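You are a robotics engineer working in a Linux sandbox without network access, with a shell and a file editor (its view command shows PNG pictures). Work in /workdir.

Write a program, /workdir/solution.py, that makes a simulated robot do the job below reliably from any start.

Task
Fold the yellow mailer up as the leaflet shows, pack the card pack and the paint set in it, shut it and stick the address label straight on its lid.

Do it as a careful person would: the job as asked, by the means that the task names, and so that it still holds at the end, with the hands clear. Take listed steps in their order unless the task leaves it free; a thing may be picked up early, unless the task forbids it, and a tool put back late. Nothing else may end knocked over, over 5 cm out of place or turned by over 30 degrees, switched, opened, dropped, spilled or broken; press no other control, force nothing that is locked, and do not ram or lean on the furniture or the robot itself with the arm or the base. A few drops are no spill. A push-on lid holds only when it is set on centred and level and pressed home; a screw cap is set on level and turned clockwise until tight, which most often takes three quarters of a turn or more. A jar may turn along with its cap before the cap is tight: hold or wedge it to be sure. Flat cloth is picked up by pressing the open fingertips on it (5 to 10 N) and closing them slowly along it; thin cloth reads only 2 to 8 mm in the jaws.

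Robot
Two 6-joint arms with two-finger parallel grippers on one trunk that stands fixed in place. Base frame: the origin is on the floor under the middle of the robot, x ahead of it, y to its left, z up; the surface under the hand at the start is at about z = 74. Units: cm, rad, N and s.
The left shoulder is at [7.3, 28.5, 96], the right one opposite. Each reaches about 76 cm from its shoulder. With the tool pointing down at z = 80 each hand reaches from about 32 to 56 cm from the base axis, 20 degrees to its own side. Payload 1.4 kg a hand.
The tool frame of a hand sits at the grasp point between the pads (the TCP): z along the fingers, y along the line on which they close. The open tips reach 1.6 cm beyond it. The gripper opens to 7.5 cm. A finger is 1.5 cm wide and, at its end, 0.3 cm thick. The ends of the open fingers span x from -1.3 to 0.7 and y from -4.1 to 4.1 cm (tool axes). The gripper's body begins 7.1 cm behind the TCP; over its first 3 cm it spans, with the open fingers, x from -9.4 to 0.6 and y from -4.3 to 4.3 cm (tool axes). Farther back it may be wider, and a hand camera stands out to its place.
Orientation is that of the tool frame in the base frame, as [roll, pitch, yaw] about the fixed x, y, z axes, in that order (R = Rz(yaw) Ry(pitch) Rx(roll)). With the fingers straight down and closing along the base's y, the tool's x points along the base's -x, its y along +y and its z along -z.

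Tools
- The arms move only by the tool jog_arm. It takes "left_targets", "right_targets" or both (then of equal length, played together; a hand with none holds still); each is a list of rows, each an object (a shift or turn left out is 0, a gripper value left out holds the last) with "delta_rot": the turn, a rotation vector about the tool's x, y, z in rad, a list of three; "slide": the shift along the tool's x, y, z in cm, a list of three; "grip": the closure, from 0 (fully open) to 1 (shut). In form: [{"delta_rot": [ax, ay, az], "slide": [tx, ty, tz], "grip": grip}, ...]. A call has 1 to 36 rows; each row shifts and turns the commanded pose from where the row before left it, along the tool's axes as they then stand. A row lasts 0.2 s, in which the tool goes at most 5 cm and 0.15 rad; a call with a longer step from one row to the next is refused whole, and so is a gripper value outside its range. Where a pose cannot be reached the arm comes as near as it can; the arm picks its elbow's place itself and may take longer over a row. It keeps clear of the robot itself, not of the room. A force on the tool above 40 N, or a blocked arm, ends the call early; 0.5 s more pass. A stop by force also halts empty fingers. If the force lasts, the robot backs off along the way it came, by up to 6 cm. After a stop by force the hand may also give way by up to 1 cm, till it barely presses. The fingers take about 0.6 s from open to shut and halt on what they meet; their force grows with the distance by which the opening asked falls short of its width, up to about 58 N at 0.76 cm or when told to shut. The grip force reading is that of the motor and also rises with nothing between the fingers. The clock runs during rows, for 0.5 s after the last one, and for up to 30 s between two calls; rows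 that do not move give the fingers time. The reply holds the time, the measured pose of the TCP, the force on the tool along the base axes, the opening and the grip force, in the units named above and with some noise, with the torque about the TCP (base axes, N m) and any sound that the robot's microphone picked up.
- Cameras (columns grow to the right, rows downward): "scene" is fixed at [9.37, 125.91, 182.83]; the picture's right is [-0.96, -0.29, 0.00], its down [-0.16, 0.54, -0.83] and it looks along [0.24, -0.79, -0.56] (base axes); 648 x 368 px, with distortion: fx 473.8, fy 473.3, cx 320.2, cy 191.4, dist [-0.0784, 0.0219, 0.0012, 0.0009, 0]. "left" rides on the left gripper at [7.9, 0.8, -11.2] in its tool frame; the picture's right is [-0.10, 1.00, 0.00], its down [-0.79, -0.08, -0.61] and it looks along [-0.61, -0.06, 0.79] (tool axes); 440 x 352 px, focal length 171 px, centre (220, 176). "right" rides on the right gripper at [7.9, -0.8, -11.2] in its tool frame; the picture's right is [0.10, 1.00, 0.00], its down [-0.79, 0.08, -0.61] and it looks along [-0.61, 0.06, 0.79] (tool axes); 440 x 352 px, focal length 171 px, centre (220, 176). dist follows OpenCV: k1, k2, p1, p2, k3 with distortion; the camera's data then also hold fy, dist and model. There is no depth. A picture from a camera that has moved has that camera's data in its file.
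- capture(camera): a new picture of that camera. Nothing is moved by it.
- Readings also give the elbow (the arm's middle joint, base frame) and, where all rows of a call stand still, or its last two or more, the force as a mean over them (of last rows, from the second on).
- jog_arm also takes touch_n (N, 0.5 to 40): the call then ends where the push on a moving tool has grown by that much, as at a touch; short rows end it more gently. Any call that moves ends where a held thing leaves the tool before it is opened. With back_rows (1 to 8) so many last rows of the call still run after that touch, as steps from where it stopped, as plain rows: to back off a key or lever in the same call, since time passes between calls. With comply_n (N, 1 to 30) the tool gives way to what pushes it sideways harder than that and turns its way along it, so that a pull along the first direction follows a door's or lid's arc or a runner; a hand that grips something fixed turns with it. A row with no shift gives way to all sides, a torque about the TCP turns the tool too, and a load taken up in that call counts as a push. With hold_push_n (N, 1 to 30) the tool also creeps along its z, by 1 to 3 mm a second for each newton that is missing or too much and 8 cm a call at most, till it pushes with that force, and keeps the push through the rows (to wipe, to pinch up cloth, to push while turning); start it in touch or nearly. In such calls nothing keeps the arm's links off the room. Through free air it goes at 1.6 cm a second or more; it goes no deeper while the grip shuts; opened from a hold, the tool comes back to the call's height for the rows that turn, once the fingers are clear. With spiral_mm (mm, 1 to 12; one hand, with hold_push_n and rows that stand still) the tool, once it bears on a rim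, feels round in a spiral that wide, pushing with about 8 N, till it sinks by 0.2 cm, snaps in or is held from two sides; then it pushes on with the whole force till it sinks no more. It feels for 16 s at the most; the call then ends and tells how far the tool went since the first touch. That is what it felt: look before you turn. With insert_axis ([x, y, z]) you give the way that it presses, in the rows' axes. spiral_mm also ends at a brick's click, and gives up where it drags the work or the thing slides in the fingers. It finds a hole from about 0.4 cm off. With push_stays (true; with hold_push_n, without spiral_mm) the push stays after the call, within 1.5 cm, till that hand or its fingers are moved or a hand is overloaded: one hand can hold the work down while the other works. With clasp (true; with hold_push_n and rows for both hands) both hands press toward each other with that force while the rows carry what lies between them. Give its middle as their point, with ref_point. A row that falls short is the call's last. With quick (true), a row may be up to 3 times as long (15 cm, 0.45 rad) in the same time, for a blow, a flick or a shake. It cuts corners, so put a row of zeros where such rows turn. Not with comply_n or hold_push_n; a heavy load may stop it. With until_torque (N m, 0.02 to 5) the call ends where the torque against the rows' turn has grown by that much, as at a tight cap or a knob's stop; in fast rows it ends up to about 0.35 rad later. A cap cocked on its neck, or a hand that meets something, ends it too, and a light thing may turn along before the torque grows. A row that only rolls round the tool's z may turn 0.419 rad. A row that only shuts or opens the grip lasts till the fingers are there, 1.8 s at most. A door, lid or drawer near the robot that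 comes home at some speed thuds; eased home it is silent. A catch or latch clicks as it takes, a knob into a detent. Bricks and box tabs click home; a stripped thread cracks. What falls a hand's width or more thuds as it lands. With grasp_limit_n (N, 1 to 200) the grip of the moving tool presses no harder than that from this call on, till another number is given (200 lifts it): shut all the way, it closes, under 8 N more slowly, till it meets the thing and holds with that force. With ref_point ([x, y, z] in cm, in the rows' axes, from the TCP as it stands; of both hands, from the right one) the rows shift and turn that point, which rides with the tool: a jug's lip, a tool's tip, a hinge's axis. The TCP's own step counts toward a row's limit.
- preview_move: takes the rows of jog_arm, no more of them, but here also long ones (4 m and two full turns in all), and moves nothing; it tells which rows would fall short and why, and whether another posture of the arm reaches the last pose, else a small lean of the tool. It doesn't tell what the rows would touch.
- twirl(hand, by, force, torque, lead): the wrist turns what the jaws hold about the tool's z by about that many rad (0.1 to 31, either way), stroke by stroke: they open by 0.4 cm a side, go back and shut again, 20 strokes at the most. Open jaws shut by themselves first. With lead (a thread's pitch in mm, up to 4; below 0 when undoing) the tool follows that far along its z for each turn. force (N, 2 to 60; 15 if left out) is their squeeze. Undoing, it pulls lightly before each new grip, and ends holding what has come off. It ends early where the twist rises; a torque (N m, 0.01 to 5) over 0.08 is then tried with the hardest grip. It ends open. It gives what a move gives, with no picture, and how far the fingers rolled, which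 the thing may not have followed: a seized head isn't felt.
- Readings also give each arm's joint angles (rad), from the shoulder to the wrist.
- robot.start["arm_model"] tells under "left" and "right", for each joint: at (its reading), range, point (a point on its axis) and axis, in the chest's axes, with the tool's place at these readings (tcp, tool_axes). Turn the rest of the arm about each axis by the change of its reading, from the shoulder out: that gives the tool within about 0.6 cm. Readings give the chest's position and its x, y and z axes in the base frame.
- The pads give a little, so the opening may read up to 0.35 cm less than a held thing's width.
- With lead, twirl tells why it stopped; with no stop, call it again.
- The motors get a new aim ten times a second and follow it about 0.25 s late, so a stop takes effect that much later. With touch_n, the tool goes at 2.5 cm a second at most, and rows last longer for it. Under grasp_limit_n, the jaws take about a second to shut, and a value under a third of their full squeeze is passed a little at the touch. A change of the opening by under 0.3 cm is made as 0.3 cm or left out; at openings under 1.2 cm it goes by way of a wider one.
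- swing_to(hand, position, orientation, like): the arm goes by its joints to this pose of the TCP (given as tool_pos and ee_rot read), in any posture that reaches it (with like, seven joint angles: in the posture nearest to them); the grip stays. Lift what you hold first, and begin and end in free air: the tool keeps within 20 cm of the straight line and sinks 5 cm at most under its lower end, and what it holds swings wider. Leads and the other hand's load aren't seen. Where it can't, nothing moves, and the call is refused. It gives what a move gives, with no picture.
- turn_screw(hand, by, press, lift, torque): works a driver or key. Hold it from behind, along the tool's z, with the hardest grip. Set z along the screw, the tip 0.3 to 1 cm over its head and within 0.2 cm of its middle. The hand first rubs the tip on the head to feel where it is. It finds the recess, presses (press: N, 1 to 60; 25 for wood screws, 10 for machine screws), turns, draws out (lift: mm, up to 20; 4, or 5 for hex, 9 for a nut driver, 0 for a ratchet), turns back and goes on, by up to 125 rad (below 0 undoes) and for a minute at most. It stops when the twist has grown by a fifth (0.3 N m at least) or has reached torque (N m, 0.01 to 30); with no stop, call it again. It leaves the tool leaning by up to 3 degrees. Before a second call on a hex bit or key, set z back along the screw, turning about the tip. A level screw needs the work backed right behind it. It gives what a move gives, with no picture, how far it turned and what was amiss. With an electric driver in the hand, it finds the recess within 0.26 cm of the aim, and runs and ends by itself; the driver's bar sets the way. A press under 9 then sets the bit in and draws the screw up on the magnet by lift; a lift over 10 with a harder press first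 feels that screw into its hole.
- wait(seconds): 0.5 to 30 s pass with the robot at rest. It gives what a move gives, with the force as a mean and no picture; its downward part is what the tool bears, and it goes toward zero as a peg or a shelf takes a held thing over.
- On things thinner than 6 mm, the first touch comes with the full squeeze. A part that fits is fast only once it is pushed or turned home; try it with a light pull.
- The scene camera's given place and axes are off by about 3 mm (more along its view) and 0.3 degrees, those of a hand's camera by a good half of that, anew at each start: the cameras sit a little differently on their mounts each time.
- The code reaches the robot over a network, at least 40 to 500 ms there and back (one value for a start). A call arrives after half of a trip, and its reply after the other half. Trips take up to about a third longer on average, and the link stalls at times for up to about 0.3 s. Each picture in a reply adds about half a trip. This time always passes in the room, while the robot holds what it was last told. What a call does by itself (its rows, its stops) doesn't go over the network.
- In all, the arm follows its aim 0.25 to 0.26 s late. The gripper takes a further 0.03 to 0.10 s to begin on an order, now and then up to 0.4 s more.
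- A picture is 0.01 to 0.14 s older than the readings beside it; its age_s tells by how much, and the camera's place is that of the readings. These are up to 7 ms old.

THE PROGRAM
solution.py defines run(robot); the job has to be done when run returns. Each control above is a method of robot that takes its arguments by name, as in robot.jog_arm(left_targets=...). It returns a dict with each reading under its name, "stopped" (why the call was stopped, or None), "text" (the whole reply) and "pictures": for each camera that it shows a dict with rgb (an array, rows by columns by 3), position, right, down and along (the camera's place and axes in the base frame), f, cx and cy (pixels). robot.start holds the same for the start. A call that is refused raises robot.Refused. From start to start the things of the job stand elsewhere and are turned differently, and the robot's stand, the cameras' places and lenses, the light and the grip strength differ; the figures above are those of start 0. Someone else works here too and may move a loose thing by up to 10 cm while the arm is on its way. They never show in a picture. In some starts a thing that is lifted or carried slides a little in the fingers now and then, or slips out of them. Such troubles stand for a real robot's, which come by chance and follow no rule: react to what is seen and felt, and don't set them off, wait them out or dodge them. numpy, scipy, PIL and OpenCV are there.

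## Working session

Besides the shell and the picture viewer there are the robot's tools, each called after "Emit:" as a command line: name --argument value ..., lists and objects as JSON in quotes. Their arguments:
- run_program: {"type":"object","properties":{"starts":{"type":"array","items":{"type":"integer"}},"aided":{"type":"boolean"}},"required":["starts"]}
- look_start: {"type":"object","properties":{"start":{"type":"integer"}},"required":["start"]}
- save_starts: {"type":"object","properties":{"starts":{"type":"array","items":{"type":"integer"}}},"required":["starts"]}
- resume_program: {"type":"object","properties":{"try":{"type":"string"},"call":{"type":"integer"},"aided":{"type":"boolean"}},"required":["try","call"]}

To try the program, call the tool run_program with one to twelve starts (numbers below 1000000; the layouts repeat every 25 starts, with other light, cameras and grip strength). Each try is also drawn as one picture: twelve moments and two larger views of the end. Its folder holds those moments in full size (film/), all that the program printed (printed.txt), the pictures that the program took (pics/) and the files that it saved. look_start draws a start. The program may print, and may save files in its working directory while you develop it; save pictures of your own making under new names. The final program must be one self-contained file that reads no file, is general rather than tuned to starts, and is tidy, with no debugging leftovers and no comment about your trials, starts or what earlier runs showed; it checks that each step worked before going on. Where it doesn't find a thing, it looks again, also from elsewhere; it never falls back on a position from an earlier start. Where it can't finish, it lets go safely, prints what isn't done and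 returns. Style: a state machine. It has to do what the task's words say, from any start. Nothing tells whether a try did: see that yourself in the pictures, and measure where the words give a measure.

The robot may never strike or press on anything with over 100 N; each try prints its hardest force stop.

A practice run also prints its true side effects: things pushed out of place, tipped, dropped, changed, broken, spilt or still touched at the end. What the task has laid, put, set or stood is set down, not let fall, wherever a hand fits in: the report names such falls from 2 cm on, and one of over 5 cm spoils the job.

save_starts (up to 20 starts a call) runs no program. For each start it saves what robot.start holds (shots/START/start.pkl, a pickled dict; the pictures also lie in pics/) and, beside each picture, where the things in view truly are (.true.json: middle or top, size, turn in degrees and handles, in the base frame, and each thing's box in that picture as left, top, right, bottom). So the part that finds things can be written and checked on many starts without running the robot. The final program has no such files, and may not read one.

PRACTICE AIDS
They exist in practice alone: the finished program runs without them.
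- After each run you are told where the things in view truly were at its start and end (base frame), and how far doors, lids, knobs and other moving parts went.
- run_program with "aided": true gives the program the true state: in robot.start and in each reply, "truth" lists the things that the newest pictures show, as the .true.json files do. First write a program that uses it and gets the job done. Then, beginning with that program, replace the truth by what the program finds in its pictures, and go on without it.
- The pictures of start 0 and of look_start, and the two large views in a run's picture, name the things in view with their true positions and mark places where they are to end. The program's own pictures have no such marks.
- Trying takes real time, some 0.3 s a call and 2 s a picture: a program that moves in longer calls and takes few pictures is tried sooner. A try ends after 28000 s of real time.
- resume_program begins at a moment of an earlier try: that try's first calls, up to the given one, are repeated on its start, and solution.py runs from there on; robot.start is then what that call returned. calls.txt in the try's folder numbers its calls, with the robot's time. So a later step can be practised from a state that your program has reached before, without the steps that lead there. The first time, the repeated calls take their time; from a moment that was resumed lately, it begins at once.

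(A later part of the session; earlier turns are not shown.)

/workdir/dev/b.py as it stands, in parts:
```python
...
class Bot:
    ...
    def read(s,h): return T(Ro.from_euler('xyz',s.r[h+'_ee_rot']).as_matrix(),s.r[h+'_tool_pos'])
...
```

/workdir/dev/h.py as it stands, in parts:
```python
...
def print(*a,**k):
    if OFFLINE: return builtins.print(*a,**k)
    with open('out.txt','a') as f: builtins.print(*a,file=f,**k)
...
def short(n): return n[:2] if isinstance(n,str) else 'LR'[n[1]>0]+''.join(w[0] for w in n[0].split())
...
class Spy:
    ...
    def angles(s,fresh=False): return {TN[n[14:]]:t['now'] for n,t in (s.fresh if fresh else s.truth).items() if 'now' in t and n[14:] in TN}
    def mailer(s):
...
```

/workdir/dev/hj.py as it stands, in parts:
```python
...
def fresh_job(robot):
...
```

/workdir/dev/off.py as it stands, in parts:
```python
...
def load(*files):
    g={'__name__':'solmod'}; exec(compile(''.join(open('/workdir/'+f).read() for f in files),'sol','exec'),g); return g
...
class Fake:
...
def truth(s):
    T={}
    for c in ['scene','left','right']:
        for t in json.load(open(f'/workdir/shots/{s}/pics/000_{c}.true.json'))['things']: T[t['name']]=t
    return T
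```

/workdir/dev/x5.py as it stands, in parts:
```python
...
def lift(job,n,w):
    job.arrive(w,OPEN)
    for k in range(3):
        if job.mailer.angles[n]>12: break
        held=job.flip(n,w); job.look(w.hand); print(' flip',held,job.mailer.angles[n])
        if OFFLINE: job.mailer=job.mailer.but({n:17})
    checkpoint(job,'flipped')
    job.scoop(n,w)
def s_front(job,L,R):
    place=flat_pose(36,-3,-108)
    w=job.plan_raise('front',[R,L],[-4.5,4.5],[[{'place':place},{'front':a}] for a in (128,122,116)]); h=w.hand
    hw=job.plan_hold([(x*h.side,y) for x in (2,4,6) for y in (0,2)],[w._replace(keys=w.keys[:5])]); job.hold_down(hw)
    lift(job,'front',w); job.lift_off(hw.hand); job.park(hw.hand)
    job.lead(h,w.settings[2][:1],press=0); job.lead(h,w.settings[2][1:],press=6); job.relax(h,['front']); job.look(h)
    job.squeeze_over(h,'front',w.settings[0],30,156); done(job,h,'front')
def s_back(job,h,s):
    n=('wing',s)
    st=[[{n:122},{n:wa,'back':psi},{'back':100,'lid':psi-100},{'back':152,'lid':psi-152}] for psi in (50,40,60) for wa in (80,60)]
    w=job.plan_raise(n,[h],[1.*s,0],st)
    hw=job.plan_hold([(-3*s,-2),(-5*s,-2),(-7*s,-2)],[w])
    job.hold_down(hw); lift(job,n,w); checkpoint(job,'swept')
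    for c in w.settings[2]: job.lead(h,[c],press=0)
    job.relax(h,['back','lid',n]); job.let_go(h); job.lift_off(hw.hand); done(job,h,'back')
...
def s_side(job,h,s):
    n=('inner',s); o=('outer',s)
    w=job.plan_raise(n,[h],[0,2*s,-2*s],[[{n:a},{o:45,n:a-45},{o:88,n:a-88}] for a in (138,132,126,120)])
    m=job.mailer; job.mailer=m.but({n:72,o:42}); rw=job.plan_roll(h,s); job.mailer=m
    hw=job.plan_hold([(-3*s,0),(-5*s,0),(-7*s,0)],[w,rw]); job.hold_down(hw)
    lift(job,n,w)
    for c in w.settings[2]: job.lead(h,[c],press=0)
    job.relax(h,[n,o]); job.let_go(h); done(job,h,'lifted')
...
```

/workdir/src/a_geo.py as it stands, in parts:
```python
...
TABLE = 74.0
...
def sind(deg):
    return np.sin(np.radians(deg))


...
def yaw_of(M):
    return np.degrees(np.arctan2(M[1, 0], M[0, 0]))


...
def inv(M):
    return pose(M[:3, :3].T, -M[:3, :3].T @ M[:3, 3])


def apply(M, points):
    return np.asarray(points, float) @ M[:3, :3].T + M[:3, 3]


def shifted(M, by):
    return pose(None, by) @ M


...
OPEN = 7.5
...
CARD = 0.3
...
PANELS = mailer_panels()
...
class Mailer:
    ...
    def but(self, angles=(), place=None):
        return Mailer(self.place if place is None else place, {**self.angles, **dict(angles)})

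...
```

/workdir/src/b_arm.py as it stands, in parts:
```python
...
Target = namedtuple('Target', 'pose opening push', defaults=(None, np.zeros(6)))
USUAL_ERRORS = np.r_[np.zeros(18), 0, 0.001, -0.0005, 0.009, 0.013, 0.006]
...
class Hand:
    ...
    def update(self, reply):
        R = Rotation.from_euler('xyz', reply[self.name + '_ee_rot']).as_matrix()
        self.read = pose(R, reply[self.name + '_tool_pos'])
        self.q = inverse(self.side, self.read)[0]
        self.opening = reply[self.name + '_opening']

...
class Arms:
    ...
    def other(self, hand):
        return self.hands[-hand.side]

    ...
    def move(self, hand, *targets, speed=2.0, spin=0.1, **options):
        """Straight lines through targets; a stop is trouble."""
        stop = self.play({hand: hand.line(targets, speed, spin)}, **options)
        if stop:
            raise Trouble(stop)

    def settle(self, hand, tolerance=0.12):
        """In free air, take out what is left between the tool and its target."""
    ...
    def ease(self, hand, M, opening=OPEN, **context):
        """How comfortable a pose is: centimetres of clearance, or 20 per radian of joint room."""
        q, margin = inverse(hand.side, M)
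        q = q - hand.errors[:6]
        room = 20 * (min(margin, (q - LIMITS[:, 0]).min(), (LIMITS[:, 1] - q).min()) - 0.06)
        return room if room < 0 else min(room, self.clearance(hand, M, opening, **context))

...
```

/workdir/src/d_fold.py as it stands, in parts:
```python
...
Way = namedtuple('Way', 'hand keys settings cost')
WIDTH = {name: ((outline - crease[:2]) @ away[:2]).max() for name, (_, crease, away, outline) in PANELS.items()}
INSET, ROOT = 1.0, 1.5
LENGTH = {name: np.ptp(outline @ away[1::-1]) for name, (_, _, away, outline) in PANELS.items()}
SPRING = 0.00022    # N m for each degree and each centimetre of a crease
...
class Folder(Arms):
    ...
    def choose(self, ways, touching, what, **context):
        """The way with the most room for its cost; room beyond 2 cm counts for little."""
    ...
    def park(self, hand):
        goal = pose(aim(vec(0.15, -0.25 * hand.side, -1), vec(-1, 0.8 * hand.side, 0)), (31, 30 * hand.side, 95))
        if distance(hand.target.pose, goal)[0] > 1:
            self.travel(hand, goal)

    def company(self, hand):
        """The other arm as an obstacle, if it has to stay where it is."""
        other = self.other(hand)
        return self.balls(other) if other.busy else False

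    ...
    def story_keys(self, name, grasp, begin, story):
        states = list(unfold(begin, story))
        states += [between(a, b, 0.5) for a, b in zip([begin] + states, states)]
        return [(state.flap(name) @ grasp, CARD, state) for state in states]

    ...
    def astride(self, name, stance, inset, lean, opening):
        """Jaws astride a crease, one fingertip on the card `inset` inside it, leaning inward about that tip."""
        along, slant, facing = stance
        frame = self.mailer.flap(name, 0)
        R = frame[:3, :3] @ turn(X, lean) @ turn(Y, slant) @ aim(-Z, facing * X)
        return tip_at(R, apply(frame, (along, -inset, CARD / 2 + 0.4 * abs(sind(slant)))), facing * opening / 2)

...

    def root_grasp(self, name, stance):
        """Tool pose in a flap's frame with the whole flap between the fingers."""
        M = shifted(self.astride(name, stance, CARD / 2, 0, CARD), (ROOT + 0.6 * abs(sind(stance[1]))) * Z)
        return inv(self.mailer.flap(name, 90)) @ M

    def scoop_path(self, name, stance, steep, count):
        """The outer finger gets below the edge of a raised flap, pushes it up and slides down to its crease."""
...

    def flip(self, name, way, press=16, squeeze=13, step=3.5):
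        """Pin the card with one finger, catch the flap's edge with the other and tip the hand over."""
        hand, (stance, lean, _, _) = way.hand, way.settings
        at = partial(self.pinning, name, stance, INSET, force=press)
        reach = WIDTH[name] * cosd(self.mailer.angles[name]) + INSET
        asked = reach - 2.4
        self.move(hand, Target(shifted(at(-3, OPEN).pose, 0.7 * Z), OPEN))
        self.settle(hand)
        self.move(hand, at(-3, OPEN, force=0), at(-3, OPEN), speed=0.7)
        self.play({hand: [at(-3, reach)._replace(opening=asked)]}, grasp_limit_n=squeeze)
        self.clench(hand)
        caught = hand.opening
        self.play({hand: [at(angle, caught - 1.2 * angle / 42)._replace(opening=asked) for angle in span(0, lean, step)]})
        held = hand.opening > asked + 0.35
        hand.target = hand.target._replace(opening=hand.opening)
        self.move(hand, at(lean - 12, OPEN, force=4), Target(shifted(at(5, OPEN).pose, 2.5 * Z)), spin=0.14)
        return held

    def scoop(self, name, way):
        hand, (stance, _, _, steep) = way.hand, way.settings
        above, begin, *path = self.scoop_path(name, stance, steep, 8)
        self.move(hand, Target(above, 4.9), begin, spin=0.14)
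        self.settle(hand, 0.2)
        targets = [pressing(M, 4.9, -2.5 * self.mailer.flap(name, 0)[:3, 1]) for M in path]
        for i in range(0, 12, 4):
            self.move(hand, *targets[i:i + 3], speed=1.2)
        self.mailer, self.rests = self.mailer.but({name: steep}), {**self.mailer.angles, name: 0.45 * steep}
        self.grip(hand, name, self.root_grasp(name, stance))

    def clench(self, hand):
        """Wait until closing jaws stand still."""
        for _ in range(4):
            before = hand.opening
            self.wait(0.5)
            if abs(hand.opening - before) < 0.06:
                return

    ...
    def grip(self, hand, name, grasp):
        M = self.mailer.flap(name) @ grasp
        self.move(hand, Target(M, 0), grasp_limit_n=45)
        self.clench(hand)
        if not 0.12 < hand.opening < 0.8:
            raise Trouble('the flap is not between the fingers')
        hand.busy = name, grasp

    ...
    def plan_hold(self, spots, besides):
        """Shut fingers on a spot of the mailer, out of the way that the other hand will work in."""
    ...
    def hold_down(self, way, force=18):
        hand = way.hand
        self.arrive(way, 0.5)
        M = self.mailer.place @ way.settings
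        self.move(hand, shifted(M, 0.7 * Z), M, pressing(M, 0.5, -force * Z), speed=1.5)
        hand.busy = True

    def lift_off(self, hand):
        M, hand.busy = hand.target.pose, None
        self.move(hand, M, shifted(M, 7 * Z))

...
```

```bash
cd /workdir; for r in runs/029_start1 runs/029_start26; do sed -n '/flipped/,$p' $r/out.txt | cut -c1-200; echo; done
```

```text
== CK 23 flipped t=33 fr=16
#24 34s r [4.3 -10.3 1 ] m[-0.2 0.08 -0.03] 0.5° F [2 -2 0] o5.73 
#25 35s r [4.6 -10.3 1.1] m[0.11 0.02 0 ] 0.3° F [-0 0 -0] o5.12 
#26 37s r [4.5 -8.6 2.3] m[-0.04 -0.03 -0.44] 0.7° F [1 -3 -1] o4.84 fr=27 
#27 38s r [4.6 -5.3 4.9] m[0.08 0.35 -0.19] 0.9° F [1 -2 0] o4.83 fr=18 |box 0.2 0.9 -0.1 5° t0 
#28 39s r [3.8 -2.2 2.6] m[-0.7 1.57 0.56] 3.6° F [2 -2 1] o4.83 |box 0.2 0.9 -0.1 5° t0 
#29 41s r [4.5 -5.9 1.8] m[0.05 0.14 0.04] 0.6° F [-2 2 -2] o0.00 |box 0.2 0.9 -0.1 5° t0 
TROUBLE the flap is not between the fingers

== CK 15 flipped t=25 Ri=16
#16 27s r [20.3 -0.1 2 ] m[-0.08 -0.12 -0.09] 0.3° F [0 1 -0] o5.06 
#17 28s r [18.8 -0.1 3.3] m[-0.03 -0.1 -0.11] 0.3° F [2 -0 -0] o4.80 Ri=23 Rr=4 
#18 30s r [17 -0.1 5.4] m[0.1 -0.06 0.02] 0.4° F [4 -1 0] o4.82 Ri=40 Rr=11 Ro=2 
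#19 31s r [14.3 0.1 3.1] m[-0.38 0.08 0.2 ] 1.2° F [3 0 2] o4.80 Ro=11 
#20 32s r [16.3 0.1 2.3] m[-0.54 0.08 0.23] 1.5° F [-1 -1 -0] o0.22 Ri=45 
#22 37s r [15.4 0.1 1.7] m[0.67 0.06 0.03] 1.6° F [6 -2 2] o0.21 Ri=114 Ro=7 
#23 39s r [12.7 0 6.3] m[-0.02 0.03 -0.21] 0.2° F [2 -0 -1] o0.21 Ri=74 Rr=5 Ro=54 
#24 41s r [7.6 0 8 ] m[-0.57 0 -0.48] 1.8° F [6 -2 -2] o0.21 Ri=32 Rr=-1 Lo=2 Ro=98 Lfe=2 Lbe=2 |box 0.0 0.1 0.2 0° t2 
#25 42s r [13 0.2 6.4] m[-0.31 0.17 -0.36] 0.9° F [-2 1 -2] o0.21 Ri=59 Ro=54 
#26 45s r [10.8 -3.2 12.3] m[0.06 -0.25 -0.25] 0.8° F [0 0 -1] o3.01 Ro=47 
 => lifted Ro=47 Ri=58 [36.8  1.4] -88
== CK 27 lifted t=45 Ri=58 Ro=47
 > roll a side wall right (0, 0, 1) ease [7.3 6.  7.2 6.2 5.6 4.5]
#28 49s r [20.1 0.2 10.1] m[-0.01 0.16 -0.01] 0.4° F [0 0 1] o5.78 
#30 51s r [15.5 -0.1 6.5] m[0.09 -0.08 -0.38] 0.7° F [0 -0 -0] o6.08 
#31 52s r [11.8 -0.1 6.5] m[0.03 -0.07 -0.37] 0.3° F [1 -0 -0] o5.78 Rr=4 Ri=81 Ro=63 
#32 54s r [9.3 -0.1 5.8] m[0.05 -0.12 -0.31] 0.4° F [0 -1 1] o5.18 Rr=6 Ri=95 Ro=80 
#33 55s r [7.6 -0.1 4.8] m[0.01 -0.1 -0.15] 0.2° F [1 -3 2] o4.30 Rr=8 Ri=106 Ro=94 
#34 56s r [7.8 -0.1 4.4] m[0.03 -0.1 0.01] 0.5° F [1 -2 2] o3.15 Ri=122 Ro=90 
#35 57s r [8.3 -0 3.6] m[0.21 -0.02 0.05] 0.1° F [-1 0 4] o2.50 Ri=140 
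#36 58s r [8.9 0 2.7] m[0.24 0.04 0.14] 0.4° F [-1 1 3] o1.44 Ri=155 Rr=12 
#37 60s r [9.1 0 2.5] m[0.2 0 0.19] 0.4° F [-0 1 3] o0.85 Rr=22 
#38 60s r [9.2 -0 2.5] m[0.27 -0 0.18] 0.5° F [0 -1 3] o0.50 Rr=25 
#39 62s r [9.2 -0.1 2.5] m[0.3 -0.09 0.16] 0.8° F [-1 2 15] o0.50 
#40 69s r [9.2 -0.1 2.4] m[0.25 -0.06 0.03] 0.7° F [0 -0 2] o7.49 Ro=57 Ri=90 Rr=11 
#41 70s r [9.1 0.1 10.1] m[0.2 0.06 -0.24] 0.7° F [-2 3 -1] o7.49 Ro=49 
#42 72s l [-6.9 -0.3 7.5] m[0.06 -0.17 0.09] 0.8° F [1 1 -2] o0.42 Lo=0 |box -0.1 -0.5 0.0 0° t0 
 => rolled Ro=48 Rr=11 Ri=89 [36.3  1.5] -88
== CK 43 rolled t=72 Ri=89 Rr=11 Ro=48
```

```bash
cd /workdir; for r in runs/025_start1 runs/025_start26; do cut -c1-150 $r/out.txt | head -70; echo; done
```

```text
 > raise a flap right ((-4.5, 0, -1), 30, (, fr=128)) ease [4.5 4.1 3.8 2.6 2.6 2.6 2.6]
#1 3s l [-28.2 -4.7 19.6] m[ 0.12 -0.04 0.1 ] 0.3° F [1 0 1] o7.50 
#2 8s r [ 4.5 -8.7 5.3] m[-0.03 0 0.04] 0.5° F [ 0 -0 0] o7.50 
#4 10s r [ 4.4 -8.6 0.8] m[-0.14 0.09 -0 ] 0.3° F [ 1 -0 1] o7.50 
#5 11s r [ 4.5 -8.7 0.7] m[ 0.01 -0.06 -0.15] 0.1° F [-1 1 -1] o7.50 
#6 12s r [ 4.5 -8.6 0.8] m[ 0.04 0.06 -0.04] 0.2° F [-1 -0 -1] o7.50 
#7 13s r [ 4.5 -8.9 0.1] m[-0.04 -0.25 0.01] 0.9° F [-0 1 18] o7.45 
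#8 14s r [ 4.5 -8.9 0.1] m[-0.03 -0.24 0.01] 0.9° F [ 0 1 19] o7.45 
#9 15s r [ 4.5 -8.6 0.1] m[ 0.04 -0.19 -0 ] 0.6° F [ 1 -0 16] o6.79 
#11 19s r [ 4.6 -7.7 1.7] m[ 0.05 0.14 -0.25] 0.9° F [ 1 -2 14] o5.26 fr=8 
#16 25s r [ 4.4 -9.4 2.5] m[-0.14 -1.23 0.29] 2.9° F [-2 1 15] o7.41 |box -0.1 -0.7 0.0 -0° t0 
#17 27s r [ 4.3 -10 0.3] m[-0.21 -1.37 0.16] 3.2° F [-2 -1 17] o7.49 |box -0.1 -0.7 -0.1 -0° t0 
#18 28s r [ 4.3 -9.5 0.2] m[-0.23 -1.09 0.08] 2.2° F [-2 -1 17] o6.31 |box -0.1 -0.8 0.0 -0° t0 
#20 32s r [ 4.3 -9 2 ] m[-0.18 -1.35 0.12] 2.5° F [ 2 -5 15] o5.73 fr=40 |box -0.2 -0.5 -0.1 -0° t0 
#22 34s r [ 4.3 -9.7 2.5] m[-0.17 -1.58 0.3 ] 3.4° F [-2 1 15] o7.41 fr=15 |box -0.2 -0.5 0.0 -0° t0 
#23 36s r [ 4.4 -10.4 0.3] m[-0.15 -1.74 0.22] 4.0° F [-1 -1 16] o7.49 |box -0.2 -0.5 0.0 -0° t0 
#24 38s r [ 4.3 -9.6 0.2] m[-0.16 -1.19 0.11] 2.5° F [-3 -1 18] o5.67 fr=13 |box -0.2 -0.7 0.0 -0° t0 
#26 42s r [ 4.4 -9.1 2 ] m[-0.12 -1.69 0.32] 3.2° F [ 2 -6 17] o5.61 fr=47 |box -0.2 -0.7 -0.1 -0° t0 
#28 44s r [ 4.4 -9.9 2.5] m[-0.09 -1.69 0.34] 4.1° F [-1 -0 16] o7.41 fr=20 |box -0.2 -0.7 0.0 -0° t0 
#29 46s r [ 4.3 -10.5 0.4] m[-0.16 -1.87 0.22] 4.2° F [-2 -0 18] o7.48 fr=17 |box -0.2 -0.7 0.0 -0° t0 
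#30 47s r [ 4.4 -9.8 0.3] m[-0.13 -1.35 0.12] 2.8° F [-0 -0 16] o5.67 |box -0.2 -0.9 0.0 -0° t0 
#32 51s r [ 4.4 -9.2 2.1] m[-0.06 -1.84 0.36] 3.7° F [ 1 -5 16] o5.57 fr=50 |box -0.2 -0.8 -0.1 -0° t0 
#34 53s r [ 4.5 -10 2.5] m[-0.03 -1.88 0.36] 4.4° F [-2 2 15] o7.41 fr=22 |box -0.2 -0.8 0.0 -0° t0 
#35 55s r [ 4.5 -10.7 0.4] m[ 0.03 -2.05 0.29] 5.0° F [-2 -1 18] o7.48 fr=20 |box -0.2 -0.8 0.0 -0° t0 
#36 56s r [ 4.5 -10.3 0.3] m[ 0.02 -1.83 0.2 ] 4.2° F [ 1 -3 18] o6.45 |box -0.2 -1.0 0.0 -0° t0 
#39 61s r [ 4.6 -9.3 2.1] m[ 0.06 -1.99 0.38] 4.3° F [-2 -2 17] o5.52 fr=53 |box -0.2 -1.0 -0.1 -0° t0 
#41 63s r [ 4.4 -10.1 2.6] m[-0.06 -1.99 0.41] 4.6° F [-2 1 16] o7.39 fr=26 |box -0.2 -1.0 0.0 -0° t0 
#42 64s r [ 4.5 -10.8 0.3] m[-0.01 -2.13 0.25] 4.9° F [-2 -2 18] o7.46 fr=24 |box -0.2 -1.0 0.0 -0° t0 
#43 66s r [ 4.5 -10 0.3] m[ 0.01 -1.53 0.18] 3.8° F [-1 -2 16] o5.46 |box -0.2 -1.2 0.0 -0° t0 
#45 70s r [ 4.5 -9.3 2 ] m[ 0.03 -2.05 0.33] 3.9° F [-0 -6 17] o5.33 fr=58 |box -0.2 -1.2 -0.1 -0° t0 
#47 73s r [ 4.4 -10.2 2.6] m[-0.07 -2.03 0.41] 4.8° F [-3 2 14] o7.41 fr=29 |box -0.2 -1.2 0.0 -0° t0 
#48 76s r [ 4.6 -8.8 6.2] m[ 0.07 -0.1 -0.11] 0.2° F [-0 0 -1] o7.49 |box -0.2 -1.1 0.0 -0° t0 
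TROUBLE the flap did not come up

 > raise a flap right ((2, 12, 1), 42, (Ri=126, Ro=45 Ri=81, Ro=88 Ri=38)) ease [5.3 3.6 3.1 2.8 2.8 2.8 2.8 2.8 2.8]
 > roll a side wall right (0, 0, 1) ease [8.8 2.5 5.4 6.2 6.2 5.6 4.9 4.3]
 > hold the mailer down left xy -7.8 -0.7 yaw -38 tilt 40 ease [1.7 2.9 2.9 2.9]
#1 4s r [30.9 -6.3 19.5] m[ 0.06 -0.04 0.01] 0.3° F [-1 2 1] o7.50 
#2 7s l [-7 -0.1 6.3] m[-0.02 -0.09 -0.09] 0.0° F [ 1 1 -1] o0.42 
#4 10s l [-6.7 -0.3 0.7] m[ 0.33 -0.34 0.32] 1.4° F [-4 -4 25] o0.32 
#5 12s r [18.8 -1.8 5.1] m[-0.1 0.18 -0.27] 0.3° F [ 0 -0 1] o7.50 
#7 13s r [18.8 -1.9 0.8] m[-0.03 0.07 -0.1 ] 0.2° F [-1 -0 1] o7.50 
#8 14s r [18.9 -2.2 0.6] m[ 0.04 -0.21 -0.27] 0.1° F [-2 3 -2] o7.50 
#9 14s r [19 -2.2 0.7] m[ 0.15 -0.22 -0.16] 0.4° F [-1 0 -2] o7.50 
#10 15s r [18.9 -1.9 0.9] m[ 0.01 0.09 -0.01] 0.2° F [ 0 1 -1] o7.50 
#11 16s r [18.9 -1.9 0.2] m[0.09 0.09 0.04] 1.2° F [-3 3 16] o7.47 
#12 17s r [18.9 -1.9 0.2] m[0.09 0.08 0.03] 1.2° F [-2 0 16] o7.47 
#13 18s r [18.8 -2 0.2] m[0.22 0.04 0.01] 1.1° F [ 0 -0 16] o6.98 
#15 24s r [18.3 -2 2.6] m[ 0.6 0.03 -0.08] 1.3° F [ 4 1 12] o5.78 Ri=43 Rr=2 
#17 26s r [18.9 -2 3.2] m[0.97 0.03 0.29] 2.8° F [-1 2 12] o7.39 Ri=18 Rr=-1 
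#18 27s r [20.1 -2 0.3] m[ 1.21 -0.05 0.13] 3.1° F [-0 0 15] o7.49 Ri=12 
#19 28s r [19.4 -2 0.3] m[ 0.86 -0.05 0.08] 2.2° F [ 2 -1 16] o6.29 
#22 34s r [18.2 -2 2.6] m[ 0.93 -0.04 0.28] 1.6° F [ 5 -1 16] o5.74 Ri=53 Rr=1 
#24 36s r [18.9 -2 3.2] m[0.96 0.04 0.29] 2.6° F [-0 1 15] o7.39 Ri=24 Rr=-1 
#25 38s r [20.1 -2 0.3] m[ 1.21 -0.04 0.17] 3.2° F [ 2 2 16] o7.49 Ri=16 
#26 38s r [19.5 -2.1 0.3] m[ 0.95 -0.07 0.11] 2.4° F [ 2 1 17] o6.53 
#29 44s r [18.1 -2.1 2.6] m[ 0.88 -0.08 0.26] 1.8° F [ 5 -1 17] o5.66 Ri=59 
#31 46s r [18.9 -2 3.2] m[ 0.96 -0 0.31] 2.8° F [-1 1 13] o7.39 Ri=28 
#32 48s r [20 -2.1 0.4] m[ 1.14 -0.07 0.18] 3.0° F [ 1 3 16] o7.49 Ri=21 
#33 49s r [19.1 -2.1 0.3] m[ 0.53 -0.11 0.08] 1.2° F [ 1 -0 14] o5.71 
#35 54s r [18.1 -2.1 2.6] m[ 0.87 -0.13 0.28] 1.8° F [ 3 0 16] o5.47 Ri=63 
#37 56s r [18.8 -2 3.2] m[0.94 0.04 0.26] 2.6° F [-1 2 14] o7.36 Ri=32 
#38 58s r [19.9 -2.1 0.3] m[ 1.02 -0.14 0.13] 2.8° F [ 1 2 16] o7.46 Ri=26 
#39 59s r [18.9 -2.2 0.2] m[ 0.36 -0.17 0.03] 1.0° F [ 1 1 15] o5.62 
#42 65s r [16.7 -2.2 1.3] m[-0.4 -0.22 -0.91] 2.2° F [ 3 0 14] o2.14 Ri=100 Rr=9 
#45 68s r [16.1 -2.2 0.5] m[ 0.86 -0.15 0.08] 2.3° F [-0 2 15] o0.27 Ri=103 Rr=-0 
#46 69s r [16.2 -2.1 0.6] m[ 0.15 -0.07 0.18] 1.1° F [-2 0 4] o0.21 Ri=100 Rr=2 
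#48 72s r [15.9 -2.2 0.7] m[-0.03 -0.18 0.32] 0.4° F [ 4 -3 4] o0.19 Ri=112 Rr=14 
#49 74s r [14.3 -2.1 4.9] m[ 0.36 -0.14 -0.28] 0.8° F [ 3 -0 -2] o0.21 Ri=82 Rr=6 Ro=38 
#50 76s r [ 9 -2.2 7.3] m[-0.47 -0.2 0.16] 1.2° F [ 7 -4 0] o0.21 Ri=34 Rr=-1 Ro=92 
#51 78s r [14.3 -2 5.2] m[ 0.11 -0.02 0.15] 0.6° F [-1 2 -0] o0.21 Ri=62 Ro=43 
#52 80s r [12.3 -3.7 11.6] m[-0.03 -0.25 -0.07] 0.1° F [1 1 0] o3.01 
 => lifted Ro=43 Ri=62 [37   1.2] -89
== CK 53 lifted t=80 Ri=62 Ro=43
 > roll a side wall right (0, 0, 1) ease [8.7 1.7 4.5 6.2 6.2 5.6 4.9 4.3]
#54 84s r [14.7 -0.1 9.6] m[ 0.07 -0.06 -0.07] 0.5° F [ 0 1 -0] o7.49 
#56 86s r [ 8.9 -0.2 5.5] m[-0.3 -0.23 0.12] 0.8° F [ 0 -1 -2] o7.49 Ro=50 
#57 87s r [ 8.6 -0.2 5.3] m[ 0.66 -0.23 -0.68] 2.3° F [5 0 0] o6.78 Ri=71 Ro=58 
#58 88s r [ 8.6 -0.2 4.5] m[ 1.39 -0.22 -0.8 ] 3.8° F [ 6 -1 0] o5.94 Ri=91 Rr=-8 
#59 90s r [ 7.4 -0.2 4 ] m[-0.12 -0.25 -0.15] 0.4° F [ 3 -3 0] o5.92 Rr=-4 Ro=74 
#60 92s r [ 7.3 -0.2 3.5] m[-0.87 -0.25 0.54] 1.6° F [ 2 -4 0] o5.90 Ro=80 Rr=1 
#61 93s r [ 8.8 -0.3 3 ] m[-0.13 -0.27 0.85] 0.3° F [ 2 -2 6] o5.90 Ri=101 Ro=68 Rr=4 
#62 93s r [ 9.5 -0.2 2.7] m[ 0.54 -0.24 0.5 ] 1.6° F [ 1 -1 3] o5.90 Ro=62 Ri=107 
#63 94s r [11.8 -0.3 0.7] m[ 2.89 -0.28 -1.47] 6.8° F [4 0 7] o5.86 Ro=39 Ri=136 
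#64 97s r [8.3 0 8.3] m[-0.66 0.05 -1.89] 1.1° F [-1 -0 -8] o5.90 Ri=98 Ro=55 Lo=16 Lfe=15 Lbe=14 ba=3 |box -0.1 0.2 2.4 1° t16 
#65 99s l [-7.1 -0.4 7.4] m[ 0.13 -0.06 0.03] 0.9° F [-0 1 -1] o0.42 Lo=6 Lr=3 Lfe=1 Lbe=1 Li=2 ba=-0 |box 0.4 -0.0 3.9 1° t16 
 => rolled Ro=56 Rr=2 Ri=98 Lo=6 Lr=3 Li=2 [37   0.8] -88
== CK 66 rolled t=99 Ri=98 Lo=6 Rr=2 Lr=3 Ro=56 Li=2
```

```bash
cd /workdir/dev; cat t3.py; cat > t4.py <<'EOF'
from off import *
g=load('src/a_geo.py','src/b_arm.py','src/d_fold.py','dev/h.py','dev/hj.py'); globals().update({k:v for k,v in g.items() if not k.startswith('__')})
for st in range(25):
    g['TRUTH']=truth(st); job=fresh_job(Fake(g,st)); m=job.mailer
    for h in job.hands.values(): h.errors=USUAL_ERRORS.copy()
    out='%2d (%.0f %.0f %.0f)'%(st,*m.place[:2,3],yaw_of(m.place))
    for name,als in(('front',(-7,-4,4,7)),(('inner',1),(-3,0,3)),(('inner',-1),(-3,0,3))):
        T=['table',name,'base',PANELS[name][0]]; bl=bs=None
        for lean in (48,42,36,30,24):
            if any(job.ease(h,job.astride(name,s,1,0,OPEN),OPEN,touching=T,partner=False)>.8 and job.ease(h,job.astride(name,s,1,lean,OPEN),OPEN,touching=T,partner=False)>.8 for h in job.hands.values() for s in product(als,(0,12,-12,25,-25),(1,-1))): bl=lean;break
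        for steep in (45,55,65,75,85):
            if any(all(job.ease(h,M,4.9,touching=T,partner=False)>.8 for M in job.scoop_path(name,s,steep,2)[1:]) for h in job.hands.values() for s in product(als,(0,12,-12,25,-25),(1,-1))): bs=steep;break
        out+='  %s lean %s steep %s'%(short(name),bl,bs)
    print(out)
EOF
python3 t4.py
```

```text
from off import *
g=load('src/a_geo.py','src/b_arm.py','src/d_fold.py'); globals().update(g)
A=Folder(Fake(g)); L,R=A.hands[1],A.hands[-1]
def sc(f,touch):
    try: w=f()
    except Trouble: return None,-1
    return w,min(A.ease(w.hand,M,o,mailer=m,touching=touch,partner=False) for M,o,m in w.keys)
s=1; n=('wing',s)
for x in (33,37,41):
 for y in (-10,-3,4):
  out='%d %3d '%(x,y)
  for yaw in (-60,-75,-90,-105,-120):
    P=flat_pose(x,y,yaw)
    A.mailer=Mailer(P); w,e=sc(lambda:A.plan_flip(n,[R],[-.5]),['table',n,'lid','back']); out+='|| %s '%(w and '%2d %.1f'%(w.settings[1],e))
    st=[[{'back':35,n:35},{'back':70,n:wa},{'back':110,'lid':(psi+70)/2-110},{'back':150,'lid':psi-150}] for wa in (15,25,35) for psi in (75,85,65)]
    A.mailer=Mailer(P,{n:25}); w,e=sc(lambda:A.plan_pinch(n,[R],st,[(-.3*s,3.7,-s*sl) for sl in (25,35,15,45,5)]),['table',n]); out+='%s '%(w and 's%2.0f w%d l%d %.1f'%(np.degrees(np.arcsin(w.settings[0][0,2])),w.settings[1][1][n],w.settings[1][-1]['lid'],e))
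  print(out.replace('None','  --  '))
 0 (46 -10 -168)  fr lean 48 steep 45  Ri lean None steep 75  Li lean None steep None
 1 (37 1 -88)  fr lean 48 steep 75  Ri lean None steep 45  Li lean None steep 75
 2 (48 -11 -112)  fr lean 48 steep 45  Ri lean None steep 55  Li lean None steep 55
 3 (36 -7 -32)  fr lean 48 steep 45  Ri lean None steep 65  Li lean None steep None
 4 (37 -1 -111)  fr lean 48 steep 65  Ri lean None steep 55  Li lean None steep 55
 5 (44 -10 -114)  fr lean 48 steep 45  Ri lean None steep 45  Li lean None steep None
 6 (39 -15 -58)  fr lean 48 steep 45  Ri lean None steep None  Li lean None steep 45
 7 (40 -17 -70)  fr lean 48 steep 55  Ri lean None steep 45  Li lean None steep 45
 8 (39 3 -128)  fr lean 48 steep 45  Ri lean None steep 65  Li lean None steep 55
 9 (40 -2 -127)  fr lean 48 steep 45  Ri lean None steep 75  Li lean None steep 65
10 (41 -6 -79)  fr lean 48 steep 55  Ri lean None steep 45  Li lean None steep 45
11 (46 -8 -119)  fr lean 48 steep 45  Ri lean None steep 45  Li lean None steep 65
12 (39 -1 43)  fr lean 48 steep 45  Ri lean None steep 65  Li lean None steep None
13 (37 -9 -57)  fr lean 48 steep 45  Ri lean None steep 45  Li lean None steep 85
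14 (49 -10 -113)  fr lean 48 steep 45  Ri lean None steep 45  Li lean None steep None
15 (34 -2 -80)  fr lean 48 steep 85  Ri lean None steep 45  Li lean None steep 45
16 (46 -15 -119)  fr lean 48 steep 45  Ri lean None steep 45  Li lean None steep 85
17 (40 11 -81)  fr lean 48 steep 55  Ri lean None steep 45  Li lean None steep 75
18 (35 -13 -104)  fr lean 48 steep 75  Ri lean None steep None  Li lean None steep 45
19 (34 2 -88)  fr lean 48 steep None  Ri lean None steep 45  Li lean None steep 75
20 (43 -6 -119)  fr lean 48 steep 45  Ri lean None steep 45  Li lean None steep 65
21 (44 3 -106)  fr lean 48 steep 45  Ri lean None steep 45  Li lean None steep 45
22 (45 -14 -66)  fr lean 48 steep 45  Ri lean None steep None  Li lean None steep 45
23 (28 -4 -97)  fr lean None steep None  Ri lean None steep 55  Li lean None steep 85
24 (41 4 -108)  fr lean 48 steep 55  Ri lean None steep 55  Li lean None steep 65
```

```bash
cd /workdir; python3 - <<'EOF'
s=open('src/d_fold.py').read()
a=s.index("    def root_grasp("); b=s.index("    def flip(")
new='''    def grasp(self, name, stance, depth):
        """Tool pose in a flap's frame with so much of the flap between the fingers."""
        height = max(WIDTH[name] - depth, ROOT + 0.6 * abs(sind(stance[1])))
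        return inv(self.mailer.flap(name, 90)) @ shifted(self.astride(name, stance, CARD / 2, 0, CARD), height * Z)

    def underneath(self, name, stance, steep, rest):
        """Half-open jaws with the outer finger under the edge of a raised flap, and how deep that edge is in them."""
        flap = self.mailer.flap(name, steep)
        edge = apply(self.mailer.flap(name, rest), (0, WIDTH[name], -CARD / 2))
        depth = min((edge[2] - TABLE - 0.35 - 0.6 * abs(sind(stance[1]))) / sind(steep), 2.6)
        M = shifted(flap @ self.grasp(name, stance, depth), edge - apply(flap, (0, WIDTH[name], -GAPE / 2)))
        return M, depth

    def plan_raise(self, name, hands, alongs, stories=((),), depth=2.0):
        """A stance in which to raise a flat flap, and then to lead it through one of the stories."""
        ways, out = [], self.mailer.flap(name, 0)[:3, 1]
        for stance in product(alongs, (0, 12, -12, 25, -25), (1, -1)):
            start, grasp = self.astride(name, stance, INSET, 0, OPEN), self.grasp(name, stance, depth)
            for (rank, story), lean, steep in product(enumerate(stories), (48, 42, 36, 30), (55, 63, 70, 77)):
                keys = [(shifted(start, 5 * Z), OPEN, self.mailer), (start, OPEN, self.mailer),
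                        (self.astride(name, stance, INSET, lean, OPEN), OPEN, self.mailer.but({name: lean})),
                        (shifted(self.underneath(name, stance, steep, 18)[0], out), GAPE, self.mailer)]
                keys += self.story_keys(name, grasp, self.mailer.but({name: steep}), [{}, *story])
                cost = abs(stance[1]) / 40 + (48 - lean) * (steep - 40) / 600 + (steep - 55) / 30 + 0.2 * rank
                ways += [Way(hand, keys, (stance, lean, story, steep), cost) for hand in hands]
        parent = PANELS[name][0]
        return self.choose(ways, ['table', name, parent, PANELS[parent][0]], 'raise a flap', partner=self.company(hands[0]))

'''
s=s[:a]+new+s[b:]
a=s.index("    def scoop("); b=s.index("    def clench(")
new='''    def catch(self, name, way):
        """Pinch the edge of a flap that stands a little off the table, and stand it up."""
        hand, (stance, _, _, steep) = way.hand, way.settings
        rest, out = self.mailer.angles[name], self.mailer.flap(name, 0)[:3, 1]
        M, depth = self.underneath(name, stance, steep, rest)
        self.move(hand, Target(shifted(M, 1.2 * out + 2.5 * Z), GAPE), shifted(M, 1.2 * out), spin=0.14)
        self.settle(hand, 0.2)
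        self.move(hand, M, speed=0.6)
        self.move(hand, Target(shifted(M, 0.8 * out), 0), grasp_limit_n=12)
        self.mailer, self.rests = self.mailer.but({name: steep}), dict(self.mailer.angles)
        self.grip(hand, name, self.grasp(name, stance, depth))

    def deepen(self, hand, stance):
        """With the mailer held down, slide the jaws on to the root of the pinched flap."""
        name, grasp = hand.busy
        deep, frame = self.grasp(name, stance, WIDTH[name]), self.mailer.flap(name)
        self.move(hand, Target(frame @ grasp, 1.6), Target(frame @ deep, 1.6), speed=1.2)
        self.grip(hand, name, deep)

'''
s=s[:a]+new+s[b:]
s=s.replace("INSET, ROOT = 1.0, 1.5\n","INSET, ROOT, GAPE = 1.0, 1.5, 3.2\n")
s=s.replace("        self.move(hand, Target(M, 0), grasp_limit_n=45)\n        self.clench(hand)\n        if not 0.12","        self.move(hand, Target(M, 0), speed=0.7, grasp_limit_n=45)\n        self.clench(hand)\n        if not 0.12")
open('src/d_fold.py','w').write(s)
s=open('dev/x5.py').read()
s=s.replace('''        if job.mailer.angles[n]>12: break
''','''        if job.mailer.angles[n]>max(14,w.settings[3]-48): break
''').replace("range(3)","range(5)").replace("{n:17}","{n:30}").replace("    job.scoop(n,w)\n","    job.catch(n,w)\n    if job.other(w.hand).busy: job.deepen(w.hand,w.settings[0])\n")
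s=s.replace('''    hw=job.plan_hold([(x*h.side,y) for x in (2,4,6) for y in (0,2)],[w._replace(keys=w.keys[:5])]); job.hold_down(hw)
    lift(job,'front',w); job.lift_off(hw.hand); job.park(hw.hand)
''','''    lift(job,'front',w)
''').replace("[-4.5,4.5]","[-4.5,4.5,-7,7]").replace("[1.*s,0],st)","[1.*s,0],st,9)").replace("(138,132,126,120)])","(138,132,126,120)],9)").replace("[[{n:122},{n:wa","[[{n:wa")
open('dev/x5.py','w').write(s)
EOF
dev/mk dev/x5.py; cd dev; VAR=0 ./o x5.py
```

```text
 > raise a flap right ((-4.5, -12, -1), 42, (, fr=128), 77) ease [4.5 3.9 1.1 0.5 2.7 2.  2.7 2.7 2.7 2.7]
 flip False 0.0
 => front fr=87 [36. -3.] -108
 > raise a flap right ((1.0, 12, 1), 30, (Rw=80 ba=50, ba=100 li=-50, ba=152 li=-102), 55) ease [4.7 2.4 0.8 1.2 4.2 2.1 2.5 0.8 4.2 5.1 2.1 3. ]
 > hold the mailer down left xy -7.0 -2.0 yaw -12 tilt 0 ease [2.2 2.1 2.1]
 flip False 0.0
 => back fr=87 ba=81 li=-52 Rw=39 [36. -3.] -108
 > turn an ear in right (yaw -90 tilt 22, -0.4, 160) ease [3.1 2.  2.2 2.3 3.  2.9 1.4]
 > turn an ear in right (yaw 98 tilt 29, 0.4, 160) ease [1.1 2.5 3.1 3.5 2.5 1.7 0.9]
 > hold the mailer down left xy -5.3 -0.6 yaw -67 tilt 23 ease [2.1 2.4 2.4 2.4]
 => fr=87 ba=81 li=-52 Rfe=90 Rw=39
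 => fr=87 ba=81 li=-52 Rfe=90 Rbe=90 Rw=39
 => ears fr=87 ba=81 li=-52 Rfe=90 Rbe=90 Rw=39 [36. -3.] -108
 > turn an ear in left (yaw -120 tilt 0, 0.4, 160) ease [3.3 2.6 3.2 3.  3.1 2.7 1.3]
 > turn an ear in left (yaw -124 tilt 22, -0.4, 160) ease [1.2 1.5 3.1 3.4 3.3 2.5 1.1]
 > hold the mailer down right xy 12.4 0.1 yaw -130 tilt 17 ease [3.4 2.  2.  2. ]
 => fr=87 ba=81 li=-52 Rfe=90 Rbe=90 Rw=39 Lfe=90
 => fr=87 ba=81 li=-52 Rfe=90 Rbe=90 Rw=39 Lfe=90 Lbe=90
 => ears fr=87 ba=81 li=-52 Rfe=90 Rbe=90 Rw=39 Lfe=90 Lbe=90 [36. -3.] -108
  best [ 2.1  0.9 -0.3 -0.6  0.8 -0.2  2.8  1.1  0.8  1.4  1.6  2.4] right ((2, 0, 1), 30, (Ri=120, Ro=45 Ri=75, Ro=88 Ri=32), 77) trunk/cam:-0.6 goods/finger12:5.6
TROUBLE no room to raise a flap
cpu 39.41771674156189
```

Emit:
run_program --starts '[1]' --aided true

```text
start 1: the program ran to its end; ended at 157 s after 90 calls; force stops 0; side effects: none; picture: runs/030_start1/film.png
truly, at the start (base frame, cm): yellow mailer middle [36.7, 1.4, 74.1], turned -88.0 degrees; card pack middle [44.5, -31.8, 76.0], turned -172.0 degrees; yellow mailer inside top [37.1, 1.4, 74.3], turned -88.0 degrees; paint set middle [45.1, -41.8, 76.0], turned -179.0 degrees; address label middle [42.7, 30.3, 81.5], turned -73.0 degrees; yellow mailer left front ear middle [27.6, 12.8, 74.1], turned to -0.0 degrees (shut 90.0, open 0.0); yellow mailer left outer wall middle [36.4, 13.8, 74.1], turned to -0.0 degrees (shut 90.0, open 0.0); yellow mailer left wall top middle [36.3, 17.2, 74.1], turned to 0.0 degrees (shut 90.0, open 0.0); yellow mailer front wall middle [27.8, 1.2, 74.1], turned to 0.0 degrees (shut 90.0, open 0.0); yellow mailer left inner wall middle [36.2, 20.5, 74.1], turned to 0.0 degrees (shut 90.0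, open 0.0); yellow mailer left back ear middle [45.2, 13.3, 74.1], turned to 0.0 degrees (shut 90.0, open 0.0); yellow mailer back wall middle [45.7, 1.7, 74.1], turned to -0.0 degrees (shut 90.0, open 0.0); yellow mailer right inner wall middle [37.2, -17.7, 74.1], turned to 0.0 degrees (shut 90.0, open 0.0); yellow mailer right wall top middle [37.1, -14.3, 74.1], turned to 0.0 degrees (shut 90.0, open 0.0); yellow mailer right front ear middle [28.2, -10.4, 74.1], turned to -0.0 degrees (shut 90.0, open 0.0); yellow mailer right outer wall middle [37.1, -11.0, 74.1], turned to -0.0 degrees (shut 90.0, open 0.0)
truly, at the end (base frame, cm): yellow mailer middle [34.9, -2.7, 74.2], turned -116.0 degrees; card pack middle [44.5, -31.8, 76.0], turned -172.0 degrees; yellow mailer inside top [35.2, -2.9, 74.3], turned -116.0 degrees; paint set middle [45.1, -41.8, 76.0], turned -179.0 degrees; address label middle [42.7, 30.3, 81.5], turned -73.0 degrees; yellow mailer front wall middle [28.7, 0.3, 77.0], turned to 70.8 degrees (shut 90.0, open 0.0); yellow mailer right lid wing middle [45.0, -18.7, 80.4], turned to 43.8 degrees (shut 90.0, open 0.0); yellow mailer left front ear middle [33.9, 10.7, 76.9], turned to -1.1 degrees (shut 90.0, open 0.0); yellow mailer right back ear middle [37.4, -16.9, 75.3], turned to 0.4 degrees (shut 90.0, open 0.0); yellow mailer left outer wall middle [40.4, 8.4, 74.2], turned to 0.3 degrees (shut 90.0, open 0.0); yellow mailer back wall middle [42.7, -6.6, 75.4], turned to 23.6 degrees (shut 90.0, open 0.0); yellow mailer left wall top middle [41.9, 11.4, 74.2], turned to -0.0 degrees (shut 90.0, open 0.0); yellow mailer left back ear middle [47.7, 3.8, 75.3], turned to 0.1 degrees (shut 90.0, open 0.0); yellow mailer right wall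 top middle [27.8, -16.9, 74.2], turned to -0.0 degrees (shut 90.0, open 0.0); yellow mailer right outer wall middle [29.4, -13.8, 74.2], turned to 0.1 degrees (shut 90.0, open 0.0); yellow mailer right front ear middle [23.5, -10.0, 76.9], turned to -1.1 degrees (shut 90.0, open 0.0)
truly, parts that move: yellow mailer left front ear turns from 90 (shut) to 0 (open) degrees: -0 at the start, -2.5 to -0 on the way, -1.1 at the end; yellow mailer left outer wall turns from 90 (shut) to 0 (open) degrees: -0 at the start, -0 to 0.4 on the way, 0.3 at the end; yellow mailer left wall top turns from 90 (shut) to 0 (open) degrees: 0 at the start, 0 to 0 on the way, -0 at the end; yellow mailer front wall turns from 90 (shut) to 0 (open) degrees: 0 at the start, 0 to 135.8 on the way, 70.8 at the end; yellow mailer left inner wall turns from 90 (shut) to 0 (open) degrees: 0 at the start, 0 to 0 on the way, -0 at the end; yellow mailer left back ear turns from 90 (shut) to 0 (open) degrees: 0 at the start, 0 to 0.1 on the way, 0.1 at the end; yellow mailer back wall turns from 90 (shut) to 0 (open) degrees: -0 at the start, -0.1 to 60 on the way, 23.6 at the end; yellow mailer right inner wall turns from 90 (shut) to 0 (open) degrees: 0 at the start, 0 to 0 on the way, -0 at the end
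```

```bash
cd /workdir; for r in runs/030_start1; do grep -v 'o7.[45]. $' $r/out.txt | cut -c1-170; echo; done
```

```text
 > raise a flap right ((-4.5, -12, -1), 42, (, fr=128), 77) ease [4.5 3.9 1.2 0.5 2.7 2.  2.7 2.7 2.7 2.7]
#7 20s r [4.6 -8.7 0.2] m[0.14 -0.27 0.01] 1.2° F [-1 -1 17] o6.79 
#9 24s r [4.7 -7.2 2.1] m[0.2 -0.2 -0.14] 1.0° F [-0 -1 15] o4.51 fr=11 
 flip False 11.3
#15 31s r [4.6 -8.8 0.2] m[0.12 -0.42 0.02] 1.1° F [-0 1 18] o6.76 
#18 36s r [4.8 -7.9 2.6] m[0.27 -0.91 0.37] 2.3° F [-1 -2 17] o5.59 fr=56 
#19 38s r [4.6 -8.8 3.1] m[0.14 -0.18 -0.07] 0.3° F [-2 2 -1] o7.50 fr=24 
 flip True 23.7
#24 44s r [4.7 -8.5 0.2] m[0.16 -0.33 0.02] 1.2° F [0 -3 17] o6.27 
#26 48s r [4.7 -7.7 2.4] m[0.19 -0.94 0.38] 1.9° F [1 -4 17] o5.17 fr=71 
#27 50s r [4.5 -8.7 3 ] m[-0.04 -0.03 -0.18] 0.3° F [-1 2 -0] o7.49 fr=33 
 flip True 32.8
== CK 28 flipped t=50 fr=33
#29 52s r [4.6 -10.3 1.5] m[0.08 -0.13 0.16] 0.4° F [0 -1 1] o5.32 
#30 53s r [4.6 -10.3 1.2] m[0.11 -0.13 -0.15] 0.4° F [1 0 1] o3.30 fr=26 |box 0.1 -0.4 0.0 -1° t0 
#31 54s r [4.6 -10.2 1.3] m[0.07 -0.01 -0.04] 0.3° F [0 -1 -0] o3.30 |box 0.1 -0.4 0.0 -1° t0 
#32 55s r [4.6 -9.2 1.2] m[0.11 -0.25 -0.17] 0.7° F [2 -2 1] o3.30 
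#33 57s r [4.2 -9.2 1.9] m[-0.26 0.61 0.55] 2.1° F [2 -1 4] o1.97 fr=35 |box 0.0 0.5 -0.1 -2° t0 
#34 59s r [4.1 -6.3 4.4] m[-0.4 0.45 0.66] 1.8° F [1 -2 1] o0.27 fr=72 ba=2 |box -0.4 0.7 0.2 -1° t2 
#36 62s r [3.8 -6.4 3.9] m[-0.7 0.35 0.21] 1.8° F [-4 2 -0] o0.27 fr=75 ba=0 |box -0.6 0.5 0.0 -0° t0 
#37 65s r [3.9 -3.1 3.4] m[-0.63 0.6 0.38] 1.8° F [-0 -1 8] o0.27 fr=126 |box -0.6 0.5 0.0 -0° t0 
#38 69s r [4 -7.3 3.8] m[-0.51 0.07 0.21] 0.9° F [-0 -1 4] o0.27 fr=67 |box -0.4 0.1 0.0 -0° t0 
#40 72s r [4.5 -5.4 0.6] m[0.04 -0.14 -0 ] 0.9° F [0 -0 17] o7.49 fr=64 
#41 74s r [4.6 -3.4 1.6] m[0.06 -1.04 0.7 ] 2.4° F [-1 -2 20] o4.21 fr=114 
#43 79s r [4.6 -5.3 7.2] m[0.07 -0.09 -0.41] 0.6° F [0 -1 -1] o7.48 fr=71 
 => front fr=71 [36.3 -2.6] -108
== CK 44 front t=79 fr=71
 > raise a flap right ((0, 25, 1), 36, (Rw=80 ba=40, ba=100 li=-60, ba=152 li=-112), 55) ease [4.7 2.7 3.7 1.6 4.3 4.9 2.2 1.  4.3 4.9 3.8 1.1]
 > hold the mailer down left xy -3.3 -2.6 yaw -99 tilt 23 ease [2.7 2.5 2.5]
#46 93s l [-2.9 -2 6.4] m[0.09 0.02 -0.04] 0.3° F [-2 -2 1] o0.41 
#48 96s l [-3 -2.1 0.8] m[-0.03 -0.11 0.36] 0.6° F [-0 -1 23] o0.41 
#56 105s r [10.6 18.2 0.3] m[0.27 -0.32 0.02] 1.5° F [-1 0 20] o6.62 
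#60 112s r [10.1 18.2 2.2] m[0.89 -0.32 0.23] 2.6° F [5 -0 17] o4.75 Rw=40 
#61 114s r [10.9 18.5 3.1] m[-0.03 -0.03 -0.23] 0.6° F [-3 3 -1] o7.50 Rw=12 
 flip True 12.4
#68 121s r [10.4 18.2 0.3] m[0.13 -0.28 0.02] 1.4° F [-2 2 15] o5.92 
#71 126s r [9.9 18.3 2.1] m[0.74 -0.24 0.24] 1.6° F [5 -1 16] o4.70 Rw=52 
#72 128s r [10.7 18.6 3.4] m[-0.29 0.05 0.14] 0.5° F [-3 2 -1] o7.50 Rw=22 
 flip True 21.9
== CK 73 flipped t=128 fr=71 Rw=22
#74 130s r [12.2 18.6 2.1] m[-0.08 0.09 0.29] 0.5° F [1 -2 1] o4.49 
#75 131s r [12.1 18.5 2 ] m[-0.13 0.02 0.19] 0.3° F [1 -2 1] o3.30 
#76 132s r [12.2 18.6 1.8] m[-0.04 0.14 0.01] 0.4° F [1 -1 1] o3.30 
#77 133s r [11.1 18.7 1.9] m[0.05 0.2 0.14] 0.5° F [-0 -0 -0] o3.30 
#78 135s r [11.9 18.4 1.6] m[0.03 -0.09 -0.2 ] 0.1° F [-1 2 -3] o1.22 
#79 136s r [10.4 18.3 3.6] m[-0.04 -0.19 0.22] 1.6° F [2 -1 1] o0.20 Rw=53 
#81 139s r [10.2 18.6 1.5] m[0.78 0.1 -0.35] 1.8° F [3 -2 2] o1.62 Rw=34 
#82 140s r [9.3 18.7 2.2] m[-0.11 0.15 0.35] 1.3° F [2 -2 3] o0.22 Rw=53 
== CK 83 swept t=141 fr=71 Rw=53
#84 144s r [8.4 14.3 9.8] m[-0.15 0.08 0.04] 0.7° F [-0 2 -1] o0.21 Rw=79 li=3 ba=36 
#85 146s r [10.6 9.7 11.5] m[1.98 1.18 -0.39] 6.1° F [2 9 -1] o0.22 li=-13 ba=55 |box 0.6 -1.4 -0.1 -8° t0 
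#86 148s r [10.4 7.5 12.2] m[1.84 3.25 3.41] 12.0° F [5 12 15] o0.22 li=-5 ba=60 |box 0.6 -1.5 -0.1 -8° t0 
#87 151s r [12.4 13 7.8] m[2.6 0.67 -2.11] 7.4° F [6 -2 2] o0.21 Rw=43 li=-2 ba=31 |box 0.4 -1.3 -0.1 -8° t0 
#88 154s r [14.7 7.9 12.4] m[0.02 -0.14 -0.04] 0.5° F [-2 2 -2] o3.02 ba=24 |box 0.4 -1.3 -0.1 -7° t0 
#89 156s l [-3 -2.1 7.3] m[0.12 -0.08 -0.12] 0.7° F [1 2 -1] o0.41 |box 0.4 -1.3 0.0 -7° t0 
 => back fr=71 ba=24 li=-2 Rw=44 [34.9 -2.7] -116
== CK 90 back t=156 fr=71 ba=24 Rw=44 li=-2
  best [-0.  -1.1 -0.1  1.6  3.3  3.3  1.6] right (yaw -90 tilt 0, -0.4, 160) trunk/body:-1.1 fr/finger6:1.3
TROUBLE no room to turn an ear in
```

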